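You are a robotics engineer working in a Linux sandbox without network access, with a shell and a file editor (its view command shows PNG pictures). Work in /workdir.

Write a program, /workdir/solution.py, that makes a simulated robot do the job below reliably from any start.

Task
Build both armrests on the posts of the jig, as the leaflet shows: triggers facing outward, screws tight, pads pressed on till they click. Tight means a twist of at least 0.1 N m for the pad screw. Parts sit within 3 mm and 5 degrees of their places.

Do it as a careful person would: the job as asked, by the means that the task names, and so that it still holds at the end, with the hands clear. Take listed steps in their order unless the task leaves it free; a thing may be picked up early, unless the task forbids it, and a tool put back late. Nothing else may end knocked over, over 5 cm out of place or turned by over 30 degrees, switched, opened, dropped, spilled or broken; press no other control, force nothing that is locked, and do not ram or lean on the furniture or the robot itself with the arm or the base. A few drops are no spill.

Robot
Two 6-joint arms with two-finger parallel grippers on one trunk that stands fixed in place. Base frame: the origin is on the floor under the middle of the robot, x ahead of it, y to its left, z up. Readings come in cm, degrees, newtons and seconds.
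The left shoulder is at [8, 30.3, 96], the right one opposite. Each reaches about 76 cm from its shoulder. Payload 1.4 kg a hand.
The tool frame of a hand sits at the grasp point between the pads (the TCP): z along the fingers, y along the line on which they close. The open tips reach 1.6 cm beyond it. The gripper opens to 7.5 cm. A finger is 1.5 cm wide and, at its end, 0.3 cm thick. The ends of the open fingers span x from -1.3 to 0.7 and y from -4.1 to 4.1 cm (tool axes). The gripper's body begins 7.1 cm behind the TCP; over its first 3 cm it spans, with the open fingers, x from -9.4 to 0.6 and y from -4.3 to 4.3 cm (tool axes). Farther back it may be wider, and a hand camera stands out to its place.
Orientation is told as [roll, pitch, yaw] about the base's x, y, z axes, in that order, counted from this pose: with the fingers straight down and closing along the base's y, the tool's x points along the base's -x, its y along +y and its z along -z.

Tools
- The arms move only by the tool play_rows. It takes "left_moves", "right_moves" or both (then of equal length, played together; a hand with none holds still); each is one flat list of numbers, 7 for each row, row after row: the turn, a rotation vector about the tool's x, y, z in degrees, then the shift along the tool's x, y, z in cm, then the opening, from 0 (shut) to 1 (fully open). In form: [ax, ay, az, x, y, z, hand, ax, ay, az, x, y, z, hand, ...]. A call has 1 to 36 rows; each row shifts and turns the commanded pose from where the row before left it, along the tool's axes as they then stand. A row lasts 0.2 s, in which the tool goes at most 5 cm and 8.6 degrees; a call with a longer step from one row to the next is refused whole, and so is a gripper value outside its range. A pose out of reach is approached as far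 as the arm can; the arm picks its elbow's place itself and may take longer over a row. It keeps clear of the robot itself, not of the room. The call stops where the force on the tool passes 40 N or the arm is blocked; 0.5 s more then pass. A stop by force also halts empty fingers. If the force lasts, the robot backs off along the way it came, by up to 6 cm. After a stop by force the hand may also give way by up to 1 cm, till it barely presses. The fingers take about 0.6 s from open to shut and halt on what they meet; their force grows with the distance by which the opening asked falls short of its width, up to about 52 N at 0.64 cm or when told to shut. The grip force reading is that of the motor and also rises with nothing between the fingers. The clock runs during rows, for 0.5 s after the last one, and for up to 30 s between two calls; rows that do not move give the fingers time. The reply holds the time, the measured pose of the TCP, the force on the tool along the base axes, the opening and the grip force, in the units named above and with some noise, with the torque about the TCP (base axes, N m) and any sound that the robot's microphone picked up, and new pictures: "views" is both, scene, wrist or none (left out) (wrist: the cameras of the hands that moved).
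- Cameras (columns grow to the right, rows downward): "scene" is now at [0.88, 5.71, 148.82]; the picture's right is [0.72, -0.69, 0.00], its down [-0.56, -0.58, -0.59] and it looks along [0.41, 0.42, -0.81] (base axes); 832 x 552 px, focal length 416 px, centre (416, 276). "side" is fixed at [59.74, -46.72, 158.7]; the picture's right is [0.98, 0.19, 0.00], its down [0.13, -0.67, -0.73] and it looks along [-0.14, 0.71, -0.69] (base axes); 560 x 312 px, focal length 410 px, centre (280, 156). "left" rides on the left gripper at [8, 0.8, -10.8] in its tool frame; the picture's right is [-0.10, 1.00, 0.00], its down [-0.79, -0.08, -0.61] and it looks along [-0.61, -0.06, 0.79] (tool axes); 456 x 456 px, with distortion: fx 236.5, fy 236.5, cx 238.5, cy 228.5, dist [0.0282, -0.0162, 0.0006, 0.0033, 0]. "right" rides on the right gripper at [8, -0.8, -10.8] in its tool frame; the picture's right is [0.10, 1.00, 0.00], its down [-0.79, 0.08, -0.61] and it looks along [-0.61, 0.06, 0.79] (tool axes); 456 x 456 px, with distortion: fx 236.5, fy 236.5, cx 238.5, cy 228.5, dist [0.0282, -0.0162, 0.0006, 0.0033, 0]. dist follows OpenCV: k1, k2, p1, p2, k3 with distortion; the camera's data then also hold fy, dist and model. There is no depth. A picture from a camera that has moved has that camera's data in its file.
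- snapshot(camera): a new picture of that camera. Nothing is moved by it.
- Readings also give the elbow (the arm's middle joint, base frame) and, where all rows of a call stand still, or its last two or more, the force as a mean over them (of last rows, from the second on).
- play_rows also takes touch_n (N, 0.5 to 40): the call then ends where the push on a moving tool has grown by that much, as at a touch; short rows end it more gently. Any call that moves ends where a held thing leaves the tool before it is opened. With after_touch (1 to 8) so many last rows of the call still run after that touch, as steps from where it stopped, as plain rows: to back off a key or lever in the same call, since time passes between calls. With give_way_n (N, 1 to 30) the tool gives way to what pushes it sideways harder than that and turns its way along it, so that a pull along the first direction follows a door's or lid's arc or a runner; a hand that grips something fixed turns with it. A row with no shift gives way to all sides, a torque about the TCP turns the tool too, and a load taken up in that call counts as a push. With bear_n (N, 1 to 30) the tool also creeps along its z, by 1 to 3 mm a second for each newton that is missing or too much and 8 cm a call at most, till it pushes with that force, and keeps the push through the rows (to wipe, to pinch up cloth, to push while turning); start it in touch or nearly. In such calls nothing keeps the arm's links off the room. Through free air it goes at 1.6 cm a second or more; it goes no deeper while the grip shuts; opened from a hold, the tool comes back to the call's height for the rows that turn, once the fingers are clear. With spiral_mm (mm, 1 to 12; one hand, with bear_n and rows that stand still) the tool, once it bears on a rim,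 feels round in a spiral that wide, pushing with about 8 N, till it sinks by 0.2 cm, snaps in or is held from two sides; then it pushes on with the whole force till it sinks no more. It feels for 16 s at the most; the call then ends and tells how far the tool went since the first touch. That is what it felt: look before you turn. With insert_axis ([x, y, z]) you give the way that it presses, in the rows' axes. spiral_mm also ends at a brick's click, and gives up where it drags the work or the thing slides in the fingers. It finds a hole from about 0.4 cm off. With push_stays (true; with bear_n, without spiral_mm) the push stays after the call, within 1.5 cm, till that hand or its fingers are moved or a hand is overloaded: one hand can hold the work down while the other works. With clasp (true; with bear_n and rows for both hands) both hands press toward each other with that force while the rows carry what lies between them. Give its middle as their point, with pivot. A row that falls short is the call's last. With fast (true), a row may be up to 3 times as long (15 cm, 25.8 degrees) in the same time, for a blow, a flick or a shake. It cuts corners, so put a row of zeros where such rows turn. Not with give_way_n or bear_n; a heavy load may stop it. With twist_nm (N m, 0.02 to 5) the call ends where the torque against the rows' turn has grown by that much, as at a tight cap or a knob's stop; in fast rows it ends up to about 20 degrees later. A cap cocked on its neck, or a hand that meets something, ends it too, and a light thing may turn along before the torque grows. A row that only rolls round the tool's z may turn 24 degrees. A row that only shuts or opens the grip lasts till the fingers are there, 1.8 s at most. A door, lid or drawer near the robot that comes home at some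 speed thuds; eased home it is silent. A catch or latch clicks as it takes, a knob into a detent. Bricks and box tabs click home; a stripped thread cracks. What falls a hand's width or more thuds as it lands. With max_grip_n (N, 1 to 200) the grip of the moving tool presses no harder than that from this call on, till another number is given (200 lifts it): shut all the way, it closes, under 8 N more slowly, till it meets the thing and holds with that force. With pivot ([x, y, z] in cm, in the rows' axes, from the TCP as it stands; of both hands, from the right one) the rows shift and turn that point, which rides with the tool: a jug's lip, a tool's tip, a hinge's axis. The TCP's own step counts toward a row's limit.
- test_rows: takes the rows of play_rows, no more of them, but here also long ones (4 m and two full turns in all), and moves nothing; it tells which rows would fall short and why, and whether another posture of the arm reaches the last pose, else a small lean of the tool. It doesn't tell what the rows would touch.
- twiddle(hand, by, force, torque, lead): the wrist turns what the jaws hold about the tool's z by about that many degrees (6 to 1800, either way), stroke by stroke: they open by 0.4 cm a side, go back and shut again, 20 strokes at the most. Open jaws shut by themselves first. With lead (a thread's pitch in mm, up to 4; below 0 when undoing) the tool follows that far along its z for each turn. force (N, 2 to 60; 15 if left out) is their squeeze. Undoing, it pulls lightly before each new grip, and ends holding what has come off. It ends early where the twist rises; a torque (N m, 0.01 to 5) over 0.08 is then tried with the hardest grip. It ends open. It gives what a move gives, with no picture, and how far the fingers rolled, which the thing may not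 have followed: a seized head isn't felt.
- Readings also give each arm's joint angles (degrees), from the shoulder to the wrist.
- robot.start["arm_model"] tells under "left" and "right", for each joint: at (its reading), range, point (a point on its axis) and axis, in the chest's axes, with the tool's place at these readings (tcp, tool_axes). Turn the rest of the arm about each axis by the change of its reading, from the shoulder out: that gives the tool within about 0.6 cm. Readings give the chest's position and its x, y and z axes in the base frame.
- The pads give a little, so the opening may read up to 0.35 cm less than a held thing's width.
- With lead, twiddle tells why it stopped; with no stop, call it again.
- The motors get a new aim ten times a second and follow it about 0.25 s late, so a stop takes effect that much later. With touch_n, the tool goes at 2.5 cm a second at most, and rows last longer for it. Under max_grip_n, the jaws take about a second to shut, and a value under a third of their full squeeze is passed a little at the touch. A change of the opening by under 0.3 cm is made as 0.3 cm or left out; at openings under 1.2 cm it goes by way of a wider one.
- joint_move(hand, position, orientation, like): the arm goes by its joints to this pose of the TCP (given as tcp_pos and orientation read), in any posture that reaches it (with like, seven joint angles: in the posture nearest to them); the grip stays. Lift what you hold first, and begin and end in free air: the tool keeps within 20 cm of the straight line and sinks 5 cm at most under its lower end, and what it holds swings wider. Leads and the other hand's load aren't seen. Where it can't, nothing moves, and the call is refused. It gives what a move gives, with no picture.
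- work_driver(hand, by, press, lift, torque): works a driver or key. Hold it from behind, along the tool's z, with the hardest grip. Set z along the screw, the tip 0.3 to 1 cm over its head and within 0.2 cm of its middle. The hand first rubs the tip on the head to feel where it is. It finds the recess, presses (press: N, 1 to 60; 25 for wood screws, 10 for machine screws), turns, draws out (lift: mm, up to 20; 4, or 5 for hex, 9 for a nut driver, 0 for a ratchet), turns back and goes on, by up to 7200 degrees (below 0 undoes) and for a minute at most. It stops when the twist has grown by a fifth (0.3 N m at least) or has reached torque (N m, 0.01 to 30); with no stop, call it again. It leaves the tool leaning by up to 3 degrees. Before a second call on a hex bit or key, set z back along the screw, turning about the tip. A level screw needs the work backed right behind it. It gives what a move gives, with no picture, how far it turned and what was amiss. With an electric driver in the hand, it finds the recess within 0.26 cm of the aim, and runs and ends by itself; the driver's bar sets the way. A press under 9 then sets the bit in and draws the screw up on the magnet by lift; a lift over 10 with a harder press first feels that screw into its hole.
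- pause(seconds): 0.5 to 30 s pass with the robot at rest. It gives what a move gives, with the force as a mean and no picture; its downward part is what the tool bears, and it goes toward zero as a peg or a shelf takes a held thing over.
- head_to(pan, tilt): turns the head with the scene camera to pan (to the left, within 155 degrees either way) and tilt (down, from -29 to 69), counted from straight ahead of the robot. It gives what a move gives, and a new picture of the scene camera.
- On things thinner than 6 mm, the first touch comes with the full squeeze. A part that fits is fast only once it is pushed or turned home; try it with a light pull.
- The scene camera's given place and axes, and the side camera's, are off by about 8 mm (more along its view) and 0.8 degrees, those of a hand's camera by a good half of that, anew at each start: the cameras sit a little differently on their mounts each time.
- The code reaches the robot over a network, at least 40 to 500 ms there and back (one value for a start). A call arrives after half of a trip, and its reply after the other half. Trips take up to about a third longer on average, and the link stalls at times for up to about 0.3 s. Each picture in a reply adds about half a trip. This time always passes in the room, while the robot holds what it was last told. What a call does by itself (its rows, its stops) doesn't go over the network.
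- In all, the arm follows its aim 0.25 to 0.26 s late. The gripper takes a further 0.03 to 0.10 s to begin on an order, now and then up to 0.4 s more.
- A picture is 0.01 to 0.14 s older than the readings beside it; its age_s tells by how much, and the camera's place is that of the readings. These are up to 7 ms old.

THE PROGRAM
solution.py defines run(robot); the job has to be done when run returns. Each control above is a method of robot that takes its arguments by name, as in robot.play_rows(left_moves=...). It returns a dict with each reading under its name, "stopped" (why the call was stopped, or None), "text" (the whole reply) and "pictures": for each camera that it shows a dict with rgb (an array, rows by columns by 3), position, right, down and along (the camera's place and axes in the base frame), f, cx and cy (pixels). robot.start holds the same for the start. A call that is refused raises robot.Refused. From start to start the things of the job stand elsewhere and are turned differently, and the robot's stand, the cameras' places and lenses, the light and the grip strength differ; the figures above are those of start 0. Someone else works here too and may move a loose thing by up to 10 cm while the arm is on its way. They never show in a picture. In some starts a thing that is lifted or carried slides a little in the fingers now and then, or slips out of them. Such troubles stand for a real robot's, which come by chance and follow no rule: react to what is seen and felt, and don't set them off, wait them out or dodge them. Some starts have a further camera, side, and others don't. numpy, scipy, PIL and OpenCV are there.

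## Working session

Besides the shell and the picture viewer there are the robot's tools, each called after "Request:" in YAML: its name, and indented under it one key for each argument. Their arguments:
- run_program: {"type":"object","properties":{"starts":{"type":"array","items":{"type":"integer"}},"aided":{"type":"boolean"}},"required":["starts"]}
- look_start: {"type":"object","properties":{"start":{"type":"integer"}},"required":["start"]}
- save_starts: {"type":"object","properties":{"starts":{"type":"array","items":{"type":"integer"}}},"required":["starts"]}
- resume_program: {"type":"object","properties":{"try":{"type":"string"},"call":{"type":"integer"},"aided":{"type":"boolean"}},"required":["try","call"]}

Start 0 reads:
time_s: 0.0
left_tcp_pos: [26.53, 34.05, 99.61]
left_orientation: [0.5, 0.2, -0.6]
left_wrist_force: [-0.4, -0.4, -0.2]
left_moment: [-0.01, 0.02, 0.02]
left_opening: 7.49
left_grasp_force: 0.1
left_joint angles: [-8.8, -4.1, 0.0, 104.9, 79.3, 90.5, -9.4]
left_elbow: [6.09, 30.01, 122.3]
right_tcp_pos: [39.69, -29.96, 88.5]
right_orientation: [0.7, -0.3, 0.1]
right_wrist_force: [0.0, 0.1, -0.2]
right_moment: [-0.01, 0.0, -0.01]
right_opening: 7.49
right_grasp_force: 0.1
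right_joint angles: [-0.2, 26.5, 0.0, 93.6, 59.7, 89.3, -0.4]
right_elbow: [19.81, -30.1, 119.61]
chest position: [0.01, 0.02, 95.99]
chest axes: [[1.0, 0.0, 0.0], [0.0, 1.0, 0.0], [0.0, 0.0, 1.0]]
head pan, tilt: [46.2, 54.1]
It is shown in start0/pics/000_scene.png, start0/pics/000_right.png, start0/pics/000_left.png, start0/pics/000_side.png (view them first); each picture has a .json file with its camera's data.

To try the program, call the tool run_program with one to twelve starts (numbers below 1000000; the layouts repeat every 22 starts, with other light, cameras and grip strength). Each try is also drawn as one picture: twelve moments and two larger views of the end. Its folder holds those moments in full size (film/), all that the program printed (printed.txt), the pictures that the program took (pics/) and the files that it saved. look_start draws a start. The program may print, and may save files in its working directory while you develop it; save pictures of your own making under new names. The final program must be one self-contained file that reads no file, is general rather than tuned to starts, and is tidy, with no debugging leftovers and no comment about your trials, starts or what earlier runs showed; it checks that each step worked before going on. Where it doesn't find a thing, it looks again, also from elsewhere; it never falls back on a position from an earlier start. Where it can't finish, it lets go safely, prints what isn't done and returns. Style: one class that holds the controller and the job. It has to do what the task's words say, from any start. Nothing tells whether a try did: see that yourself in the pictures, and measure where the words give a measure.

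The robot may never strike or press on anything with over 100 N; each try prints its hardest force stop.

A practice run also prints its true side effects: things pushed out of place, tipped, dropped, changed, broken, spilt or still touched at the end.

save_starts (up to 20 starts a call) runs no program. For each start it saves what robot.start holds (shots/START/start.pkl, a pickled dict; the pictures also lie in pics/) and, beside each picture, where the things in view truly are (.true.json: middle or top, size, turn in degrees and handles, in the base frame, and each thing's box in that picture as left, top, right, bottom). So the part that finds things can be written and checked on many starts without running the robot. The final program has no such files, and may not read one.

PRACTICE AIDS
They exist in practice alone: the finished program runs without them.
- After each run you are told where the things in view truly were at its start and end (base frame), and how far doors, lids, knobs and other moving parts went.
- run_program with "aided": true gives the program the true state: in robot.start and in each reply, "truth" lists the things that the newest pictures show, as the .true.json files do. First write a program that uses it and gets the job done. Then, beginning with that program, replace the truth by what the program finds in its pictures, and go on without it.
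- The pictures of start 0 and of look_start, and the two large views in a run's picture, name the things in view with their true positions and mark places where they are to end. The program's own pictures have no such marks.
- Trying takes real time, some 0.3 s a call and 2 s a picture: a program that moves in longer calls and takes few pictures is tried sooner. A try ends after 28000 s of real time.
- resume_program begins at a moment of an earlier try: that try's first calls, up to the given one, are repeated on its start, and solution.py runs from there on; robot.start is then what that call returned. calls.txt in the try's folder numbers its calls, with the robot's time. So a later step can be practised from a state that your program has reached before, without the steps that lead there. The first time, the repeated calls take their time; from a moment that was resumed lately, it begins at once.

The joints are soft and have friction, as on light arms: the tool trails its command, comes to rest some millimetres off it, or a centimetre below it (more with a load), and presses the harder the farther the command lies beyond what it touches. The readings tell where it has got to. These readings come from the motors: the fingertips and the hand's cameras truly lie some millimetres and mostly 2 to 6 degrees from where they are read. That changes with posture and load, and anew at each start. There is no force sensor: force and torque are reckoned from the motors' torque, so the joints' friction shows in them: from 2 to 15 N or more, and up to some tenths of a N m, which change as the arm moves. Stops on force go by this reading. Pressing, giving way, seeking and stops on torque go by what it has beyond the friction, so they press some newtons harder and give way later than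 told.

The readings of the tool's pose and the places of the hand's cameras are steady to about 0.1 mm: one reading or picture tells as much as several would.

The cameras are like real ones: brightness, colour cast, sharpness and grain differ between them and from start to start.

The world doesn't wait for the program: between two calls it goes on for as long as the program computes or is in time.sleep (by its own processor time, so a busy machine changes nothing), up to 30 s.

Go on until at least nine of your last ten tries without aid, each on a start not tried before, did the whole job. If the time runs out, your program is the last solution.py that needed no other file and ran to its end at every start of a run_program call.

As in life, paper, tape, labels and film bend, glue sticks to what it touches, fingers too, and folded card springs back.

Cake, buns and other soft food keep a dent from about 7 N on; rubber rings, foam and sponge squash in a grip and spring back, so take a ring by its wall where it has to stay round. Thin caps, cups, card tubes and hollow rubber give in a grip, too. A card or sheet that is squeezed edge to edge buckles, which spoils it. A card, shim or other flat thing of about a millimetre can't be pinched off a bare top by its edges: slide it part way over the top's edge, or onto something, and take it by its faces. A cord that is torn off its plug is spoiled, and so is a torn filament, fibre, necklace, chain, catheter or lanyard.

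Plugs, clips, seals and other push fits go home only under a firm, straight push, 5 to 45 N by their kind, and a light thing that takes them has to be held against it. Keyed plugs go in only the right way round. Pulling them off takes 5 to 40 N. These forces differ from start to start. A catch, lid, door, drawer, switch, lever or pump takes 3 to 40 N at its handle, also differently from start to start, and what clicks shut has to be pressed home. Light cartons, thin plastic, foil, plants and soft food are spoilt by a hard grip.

```bash
cd /workdir; ls -laR . | head -50; cat start0/pics/*.json; nproc; free -g; python3 -V
```

```text
.:
total 16
drwxr-xr-x  4 agent agent 4096 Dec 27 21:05 .
drwxr-xr-x 22 root  root  4096 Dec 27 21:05 ..
drwxr-xr-x  2 agent agent 4096 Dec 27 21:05 pics
drwxr-xr-x  3 agent agent 4096 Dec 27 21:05 start0

./pics:
total 8
drwxr-xr-x 2 agent agent 4096 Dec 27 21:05 .
drwxr-xr-x 4 agent agent 4096 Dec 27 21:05 ..

./start0:
total 12
drwxr-xr-x 3 agent agent 4096 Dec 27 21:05 .
drwxr-xr-x 4 agent agent 4096 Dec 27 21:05 ..
drwxr-xr-x 2 agent agent 4096 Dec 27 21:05 pics

./start0/pics:
total 1596
drwxr-xr-x 2 agent agent   4096 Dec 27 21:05 .
drwxr-xr-x 3 agent agent   4096 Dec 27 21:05 ..
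-rw-r--r-- 1 agent agent    274 Jan  1  1970 000_left.json
-rw-r--r-- 1 agent agent 324099 Jan  1  1970 000_left.png
-rw-r--r-- 1 agent agent    274 Jan  1  1970 000_right.json
-rw-r--r-- 1 agent agent 310889 Jan  1  1970 000_right.png
-rw-r--r-- 1 agent agent    193 Jan  1  1970 000_scene.json
-rw-r--r-- 1 agent agent 692072 Jan  1  1970 000_scene.png
-rw-r--r-- 1 agent agent    193 Jan  1  1970 000_side.json
-rw-r--r-- 1 agent agent 275316 Jan  1  1970 000_side.png
{"position": [18.59, 34.82, 110.45], "right": [0.1084, 0.9941, 0.0083], "down": [0.7877, -0.091, 0.6093], "along": [0.6064, -0.0594, -0.7929], "f": 236.5, "cx": 238.5, "cy": 228.5, "fy": 236.5, "dist": [0.0282, -0.0162, 0.0006, 0.0033, 0], "model": "radial", "age_s": 0.017}{"position": [31.63, -30.94, 99.25], "right": [-0.0996, 0.9949, 0.0116], "down": [0.7829, 0.0712, 0.6181], "along": [0.6141, 0.0706, -0.7861], "f": 236.5, "cx": 238.5, "cy": 228.5, "fy": 236.5, "dist": [0.0282, -0.0162, 0.0006, 0.0033, 0], "model": "radial", "age_s": 0.044}{"position": [0.88, 5.71, 148.82], "right": [0.7215, -0.6924, 0.0], "down": [-0.5612, -0.5848, -0.5857], "along": [0.4055, 0.4226, -0.8105], "f": 416.1, "cx": 416.0, "cy": 276.0, "age_s": 0.03}{"position": [59.74, -46.72, 158.7], "right": [0.9821, 0.1885, 0.0], "down": [0.1294, -0.674, -0.7273], "along": [-0.1371, 0.7143, -0.6863], "f": 409.8, "cx": 280.0, "cy": 156.0, "age_s": 0.04}2
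               total        used        free      shared  buff/cache   available
Mem:               3           0           3           0           0           3
Swap:              0           0           0
Python 3.13.15
```

View /workdir/start0/pics/000_scene.png

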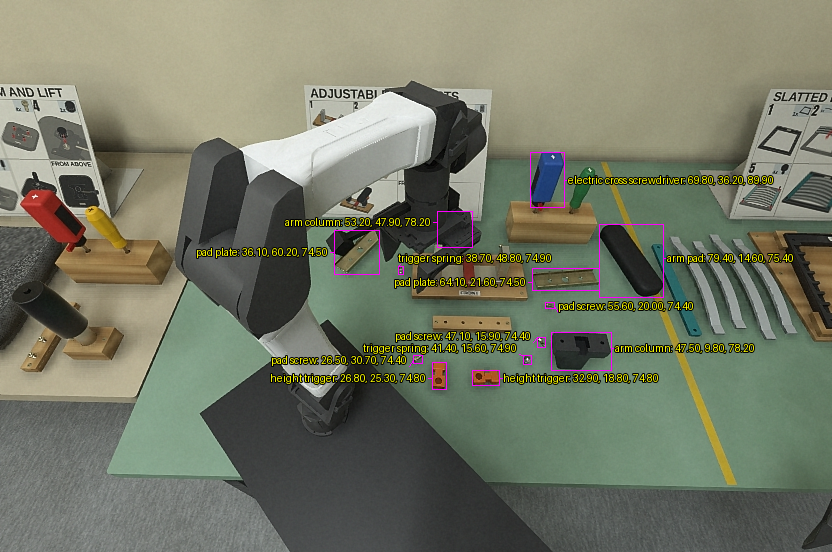

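View /workdir/start0/pics/000_right.png

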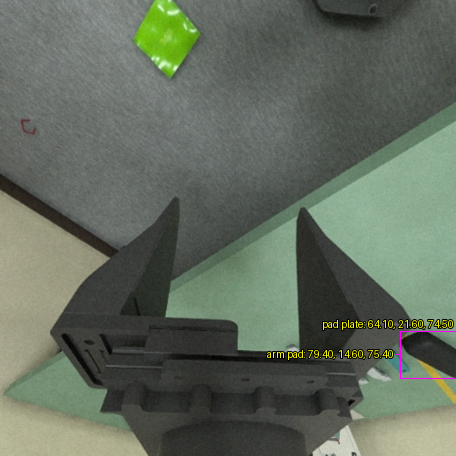

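View /workdir/start0/pics/000_left.png

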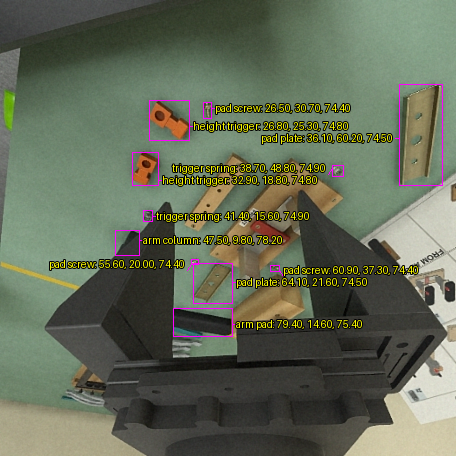

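View /workdir/start0/pics/000_side.png

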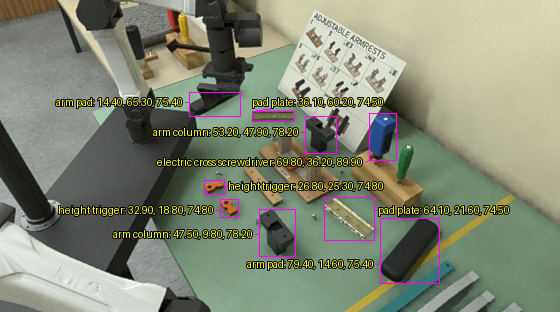

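Request:
save_starts:
  starts: [0,1,2,3,4,5,6,7,8,9,10,11,12,13,14,15,16,17,18,19]

```text
shots/0: start.pkl, pics/000_scene.true.json, pics/000_right.true.json, pics/000_left.true.json, pics/000_side.true.json
shots/1: start.pkl, pics/000_scene.true.json, pics/000_right.true.json, pics/000_left.true.json, pics/000_side.true.json
shots/2: start.pkl, pics/000_scene.true.json, pics/000_right.true.json, pics/000_left.true.json, pics/000_side.true.json
shots/3: start.pkl, pics/000_scene.true.json, pics/000_right.true.json, pics/000_left.true.json, pics/000_side.true.json
shots/4: start.pkl, pics/000_scene.true.json, pics/000_right.true.json, pics/000_left.true.json, pics/000_side.true.json
shots/5: start.pkl, pics/000_scene.true.json, pics/000_right.true.json, pics/000_left.true.json, pics/000_side.true.json
shots/6: start.pkl, pics/000_scene.true.json, pics/000_right.true.json, pics/000_left.true.json, pics/000_side.true.json
shots/7: start.pkl, pics/000_scene.true.json, pics/000_right.true.json, pics/000_left.true.json, pics/000_side.true.json
shots/8: start.pkl, pics/000_scene.true.json, pics/000_right.true.json, pics/000_left.true.json, pics/000_side.true.json
shots/9: start.pkl, pics/000_scene.true.json, pics/000_right.true.json, pics/000_left.true.json, pics/000_side.true.json
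shots/10: start.pkl, pics/000_scene.true.json, pics/000_right.true.json, pics/000_left.true.json, pics/000_side.true.json
shots/11: start.pkl, pics/000_scene.true.json, pics/000_right.true.json, pics/000_left.true.json, pics/000_side.true.json
shots/12: start.pkl, pics/000_scene.true.json, pics/000_right.true.json, pics/000_left.true.json, pics/000_side.true.json
shots/13: start.pkl, pics/000_scene.true.json, pics/000_right.true.json, pics/000_left.true.json, pics/000_side.true.json
shots/14: start.pkl, pics/000_scene.true.json, pics/000_right.true.json, pics/000_left.true.json, pics/000_side.true.json
shots/15: start.pkl, pics/000_scene.true.json, pics/000_right.true.json, pics/000_left.true.json, pics/000_side.true.json
shots/16: start.pkl, pics/000_scene.true.json, pics/000_right.true.json, pics/000_left.true.json, pics/000_side.true.json
shots/17: start.pkl, pics/000_scene.true.json, pics/000_right.true.json, pics/000_left.true.json, pics/000_side.true.json
shots/18: start.pkl, pics/000_scene.true.json, pics/000_right.true.json, pics/000_left.true.json, pics/000_side.true.json
shots/19: start.pkl, pics/000_scene.true.json, pics/000_right.true.json, pics/000_left.true.json, pics/000_side.true.json
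```

Request:
look_start:
  start: 1

```text
time_s: 0.0
left_tcp_pos: [29.42, 15.7, 99.74]
left_orientation: [-0.4, 0.0, -0.3]
left_wrist_force: [-0.4, 0.5, 0.1]
left_moment: [-0.02, 0.0, 0.01]
left_opening: 7.5
left_grasp_force: 0.1
left_joint angles: [27.0, 8.8, 0.0, 91.2, 79.8, 89.6, 26.8]
left_elbow: [11.4, 27.31, 122.11]
right_tcp_pos: [29.98, -14.52, 99.79]
right_orientation: [0.5, -0.1, 0.2]
right_wrist_force: [-0.8, -0.4, 0.4]
right_moment: [-0.01, 0.03, 0.02]
right_opening: 7.5
right_grasp_force: 0.1
right_joint angles: [28.5, 11.0, 0.0, 88.4, 80.2, 89.6, 28.2]
right_elbow: [12.22, -26.59, 121.91]
chest position: [-0.0, 0.01, 96.0]
chest axes: [[1.0, -0.0004, 0.0], [0.0004, 1.0, 0.0], [0.0, 0.0, 1.0]]
head pan, tilt: [-6.2, 58.8]
pictures: runs/002_start1/pics/000_scene.png, runs/002_start1/pics/000_right.png, runs/002_start1/pics/000_left.png, runs/002_start1/pics/000_side.png
```

```bash
cd /workdir; ls -R shots/0 runs; cat shots/0/pics/000_scene.true.json; echo; python3 -c "
import pickle
d=pickle.load(open('shots/0/start.pkl','rb'))
for k,v in d.items():
    if k=='pictures':
        for c,p in v.items(): print(c,{a:(b.shape if a=='rgb' else b) for a,b in p.items()})
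    else: print(k,':',v)
"; pip list 2>/dev/null; which gcc g++ cc clang
```

```text
runs:
002_start1

runs/002_start1:
pics

runs/002_start1/pics:
000_left.json
000_left.png
000_right.json
000_right.png
000_scene.json
000_scene.png
000_side.json
000_side.png

shots/0:
pics
start.pkl

shots/0/pics:
000_left.json
000_left.png
000_left.true.json
000_right.json
000_right.png
000_right.true.json
000_scene.json
000_scene.png
000_scene.true.json
000_side.json
000_side.png
000_side.true.json
{"time_s": 0.0, "things": [{"name": "arm column", "centre": [53.2, 47.9, 78.2], "size": [3.8, 9.6, 8.4], "yaw": 48.0, "tilt": 0, "foot_top_z": [74.0, 82.4], "box": [437, 211, 472, 247]}, {"name": "height trigger", "centre": [26.8, 25.3, 74.8], "size": [4.9, 2.4, 1.6], "yaw": 42.0, "tilt": 0, "foot_top_z": [74.0, 75.5], "box": [432, 362, 446, 389]}, {"name": "trigger spring", "centre": [38.7, 48.8, 74.9], "size": [1.2, 1.2, 1.9], "yaw": 171.0, "tilt": 0, "foot_top_z": [74.0, 75.9], "box": [398, 266, 403, 274]}, {"name": "pad plate", "centre": [36.1, 60.2, 74.5], "size": [4.0, 14.0, 1.1], "yaw": -79.0, "tilt": 0, "foot_top_z": [74.0, 75.1], "box": [334, 230, 379, 274]}, {"name": "arm column", "centre": [47.5, 9.8, 78.2], "size": [3.8, 9.6, 8.4], "yaw": -137.0, "tilt": 0, "foot_top_z": [74.0, 82.4], "box": [551, 332, 611, 370]}, {"name": "height trigger", "centre": [32.9, 18.8, 74.8], "size": [4.9, 2.4, 1.6], "yaw": -41.0, "tilt": 0, "foot_top_z": [74.0, 75.5], "box": [472, 370, 499, 385]}, {"name": "trigger spring", "centre": [41.4, 15.6, 74.9], "size": [1.2, 1.2, 1.9], "yaw": 41.0, "tilt": 0, "foot_top_z": [74.0, 75.9], "box": [523, 355, 531, 364]}, {"name": "pad plate", "centre": [64.1, 21.6, 74.5], "size": [4.0, 14.0, 1.1], "yaw": 52.0, "tilt": 0, "foot_top_z": [74.0, 75.1], "box": [532,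 268, 599, 290]}, {"name": "pad screw", "centre": [26.5, 30.7, 74.4], "size": [1.1, 1.1, 1.8], "yaw": -60.0, "tilt": 78, "foot_top_z": [73.6, 75.3], "box": [413, 355, 422, 363]}, {"name": "pad screw", "centre": [55.6, 20.0, 74.4], "size": [1.1, 1.1, 1.8], "yaw": -3.0, "tilt": 78, "foot_top_z": [73.6, 75.3], "box": [545, 302, 554, 308]}, {"name": "arm pad", "centre": [14.4, 65.3, 75.4], "size": [5.6, 20.0, 2.8], "yaw": 147.0, "tilt": 0, "foot_top_z": [74.0, 76.7]}, {"name": "pad screw", "centre": [47.1, 15.9, 74.4], "size": [1.1, 1.1, 1.8], "yaw": -155.0, "tilt": 78, "foot_top_z": [73.6, 75.3], "box": [537, 337, 545, 347]}, {"name": "pad screw", "centre": [60.9, 37.3, 74.4], "size": [1.1, 1.1, 1.8], "yaw": -163.0, "tilt": 78, "foot_top_z": [73.6, 75.3]}, {"name": "arm pad", "centre": [79.4, 14.6, 75.4], "size": [5.6, 20.0, 2.8], "yaw": 148.0, "tilt": 0, "foot_top_z": [74.0, 76.7], "box": [599, 224, 663, 297]}, {"name": "electric cross screwdriver", "centre": [69.8, 36.2, 89.9], "size": [4.2, 4.2, 13.4], "yaw": -45.0, "tilt": 0, "foot_top_z": [83.2, 96.6], "box": [530, 152, 564, 207]}]}
stopped : None
text : time_s: 0.0
left_tcp_pos: [26.53, 34.05, 99.61]
left_orientation: [0.5, 0.2, -0.6]
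left_wrist_force: [-0.4, -0.4, -0.2]
left_moment: [-0.01, 0.02, 0.02]
left_opening: 7.49
left_grasp_force: 0.1
left_joint angles: [-8.8, -4.1, 0.0, 104.9, 79.3, 90.5, -9.4]
left_elbow: [6.09, 30.01, 122.3]
right_tcp_pos: [39.69, -29.96, 88.5]
right_orientation: [0.7, -0.3, 0.1]
right_wrist_force: [0.0, 0.1, -0.2]
right_moment: [-0.01, 0.0, -0.01]
right_opening: 7.49
right_grasp_force: 0.1
right_joint angles: [-0.2, 26.5, 0.0, 93.6, 59.7, 89.3, -0.4]
right_elbow: [19.81, -30.1, 119.61]
chest position: [0.01, 0.02, 95.99]
chest axes: [[1.0, 0.0, 0.0], [0.0, 1.0, 0.0], [0.0, 0.0, 1.0]]
head pan, tilt: [46.2, 54.1]
time_s : 0.0
left_tcp_pos : [26.53, 34.05, 99.61]
left_orientation : [0.5, 0.2, -0.6]
left_wrist_force : [-0.4, -0.4, -0.2]
left_moment : [-0.01, 0.02, 0.02]
left_opening : 7.49
left_grasp_force : 0.1
left_joint angles : [-8.8, -4.1, 0.0, 104.9, 79.3, 90.5, -9.4]
left_elbow : [6.09, 30.01, 122.3]
right_tcp_pos : [39.69, -29.96, 88.5]
right_orientation : [0.7, -0.3, 0.1]
right_wrist_force : [0.0, 0.1, -0.2]
right_moment : [-0.01, 0.0, -0.01]
right_opening : 7.49
right_grasp_force : 0.1
right_joint angles : [-0.2, 26.5, 0.0, 93.6, 59.7, 89.3, -0.4]
right_elbow : [19.81, -30.1, 119.61]
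chest position : [0.01, 0.02, 95.99]
chest axes : [[1.0, 0.0, 0.0], [0.0, 1.0, 0.0], [0.0, 0.0, 1.0]]
head pan, tilt : [46.2, 54.1]
scene {'position': array([  0.88,   5.71, 148.82]), 'right': array([ 0.7215, -0.6924,  0.    ]), 'down': array([-0.5612, -0.5848, -0.5857]), 'along': array([ 0.4055,  0.4226, -0.8105]), 'f': 416.1, 'cx': 416.0, 'cy': 276.0, 'age_s': 0.03, 'rgb': (552, 832, 3)}
right {'position': array([ 31.63, -30.94,  99.25]), 'right': array([-0.0996,  0.9949,  0.0116]), 'down': array([0.7829, 0.0712, 0.6181]), 'along': array([ 0.6141,  0.0706, -0.7861]), 'f': 236.5, 'cx': 238.5, 'cy': 228.5, 'fy': 236.5, 'dist': array([ 0.0282, -0.0162,  0.0006,  0.0033,  0.    ]), 'model': 'radial', 'age_s': 0.044, 'rgb': (456, 456, 3)}
left {'position': array([ 18.59,  34.82, 110.45]), 'right': array([0.1084, 0.9941, 0.0083]), 'down': array([ 0.7877, -0.091 ,  0.6093]), 'along': array([ 0.6064, -0.0594, -0.7929]), 'f': 236.5, 'cx': 238.5, 'cy': 228.5, 'fy': 236.5, 'dist': array([ 0.0282, -0.0162,  0.0006,  0.0033,  0.    ]), 'model': 'radial', 'age_s': 0.017, 'rgb': (456, 456, 3)}
side {'position': array([ 59.74, -46.72, 158.7 ]), 'right': array([0.9821, 0.1885, 0.    ]), 'down': array([ 0.1294, -0.674 , -0.7273]), 'along': array([-0.1371,  0.7143, -0.6863]), 'f': 409.8, 'cx': 280.0, 'cy': 156.0, 'age_s': 0.04, 'rgb': (312, 560, 3)}
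arm_model : {'left': {'at': [-8.83, -4.06, 0.0, 104.9, 79.3, 90.5, -9.43], 'range': [[-148.0, 173.0], [-88.0, 118.0], [0.0, 0.0], [2.0, 175.0], [-88.0, 88.0], [2.0, 178.0], [-118.0, 118.0]], 'point': [[6.0, 30.0, -4.09], [7.98, 30.3, 0.0], [7.98, 30.3, 0.0], [6.13, 30.02, 26.33], [31.02, 33.88, 27.62], [34.91, 34.49, 20.21], [30.99, 33.91, 16.69]], 'axis': [[0.0, 0.0, -1.0], [-0.1535, 0.9882, 0.0], [0.0, 0.0, 0.0], [-0.1535, 0.9882, 0.0], [-0.1535, 0.9882, 0.0], [0.9881, 0.1535, -0.0026], [0.0039, -0.0083, 1.0]], 'slides': [False, False, False, False, False, False, False], 'tcp': [26.54, 34.07, 3.61], 'tool_axes': [[-0.9999, 0.0105, 0.004], [0.0106, 0.9999, 0.0083], [-0.0039, 0.0083, -1.0]]}, 'right': {'at': [-0.22, 26.48, 0.0, 93.55, 59.66, 89.3, -0.37], 'range': [[-148.0, 173.0], [-88.0, 118.0], [0.0, 0.0], [2.0, 175.0], [-88.0, 88.0], [2.0, 178.0], [-118.0, 118.0]], 'point': [[6.0, -30.0, -4.09], [8.0, -30.01, 0.0], [8.0, -30.01, 0.0], [19.77, -30.05, 23.63], [43.98, -30.14, 16.56], [47.97, -30.16, 9.19], [44.04, -30.1, 5.63]], 'axis': [[0.0, 0.0, 1.0], [0.0039, 1.0, 0.0], [0.0, 0.0, 0.0], [0.0039, 1.0, 0.0], [0.0039, 1.0, 0.0], [-1.0, 0.0039, -0.0054], [0.0054, 0.0122, -0.9999]], 'slides': [False, False, False, False, False, False, False], 'tcp': [39.71, -29.96, -7.49], 'tool_axes': [[-1.0, -0.0025, -0.0054], [-0.0026, 0.9999, 0.0121], [0.0054, 0.0122, -0.9999]]}}which: no gcc in (/usr/local/sbin:/usr/local/bin:/usr/sbin:/usr/bin:/sbin:/bin)
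which: no g++ in (/usr/local/sbin:/usr/local/bin:/usr/sbin:/usr/bin:/sbin:/bin)
which: no cc in (/usr/local/sbin:/usr/local/bin:/usr/sbin:/usr/bin:/sbin:/bin)
which: no clang in (/usr/local/sbin:/usr/local/bin:/usr/sbin:/usr/bin:/sbin:/bin)
```

View /workdir/runs/002_start1/pics/000_scene.png

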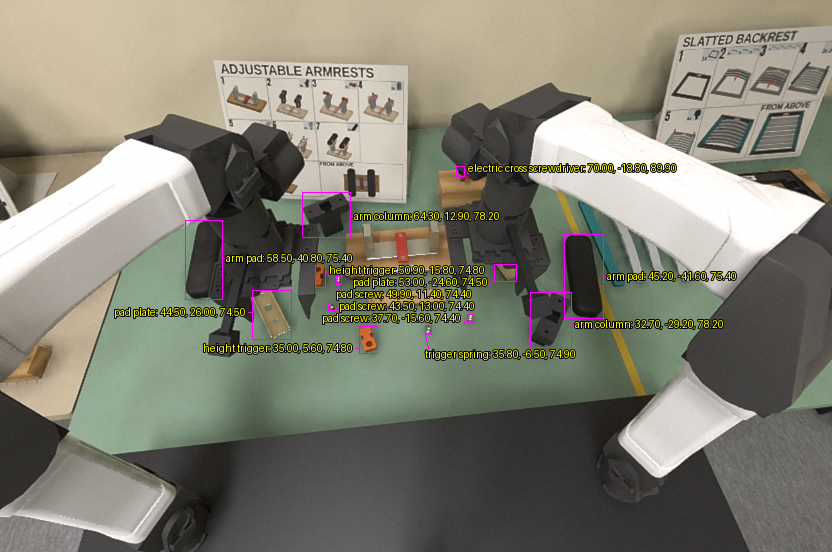

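Request:
save_starts:
  starts: [20,21]

```text
shots/20: start.pkl, pics/000_scene.true.json, pics/000_right.true.json, pics/000_left.true.json, pics/000_side.true.json
shots/21: start.pkl, pics/000_scene.true.json, pics/000_right.true.json, pics/000_left.true.json, pics/000_side.true.json
```

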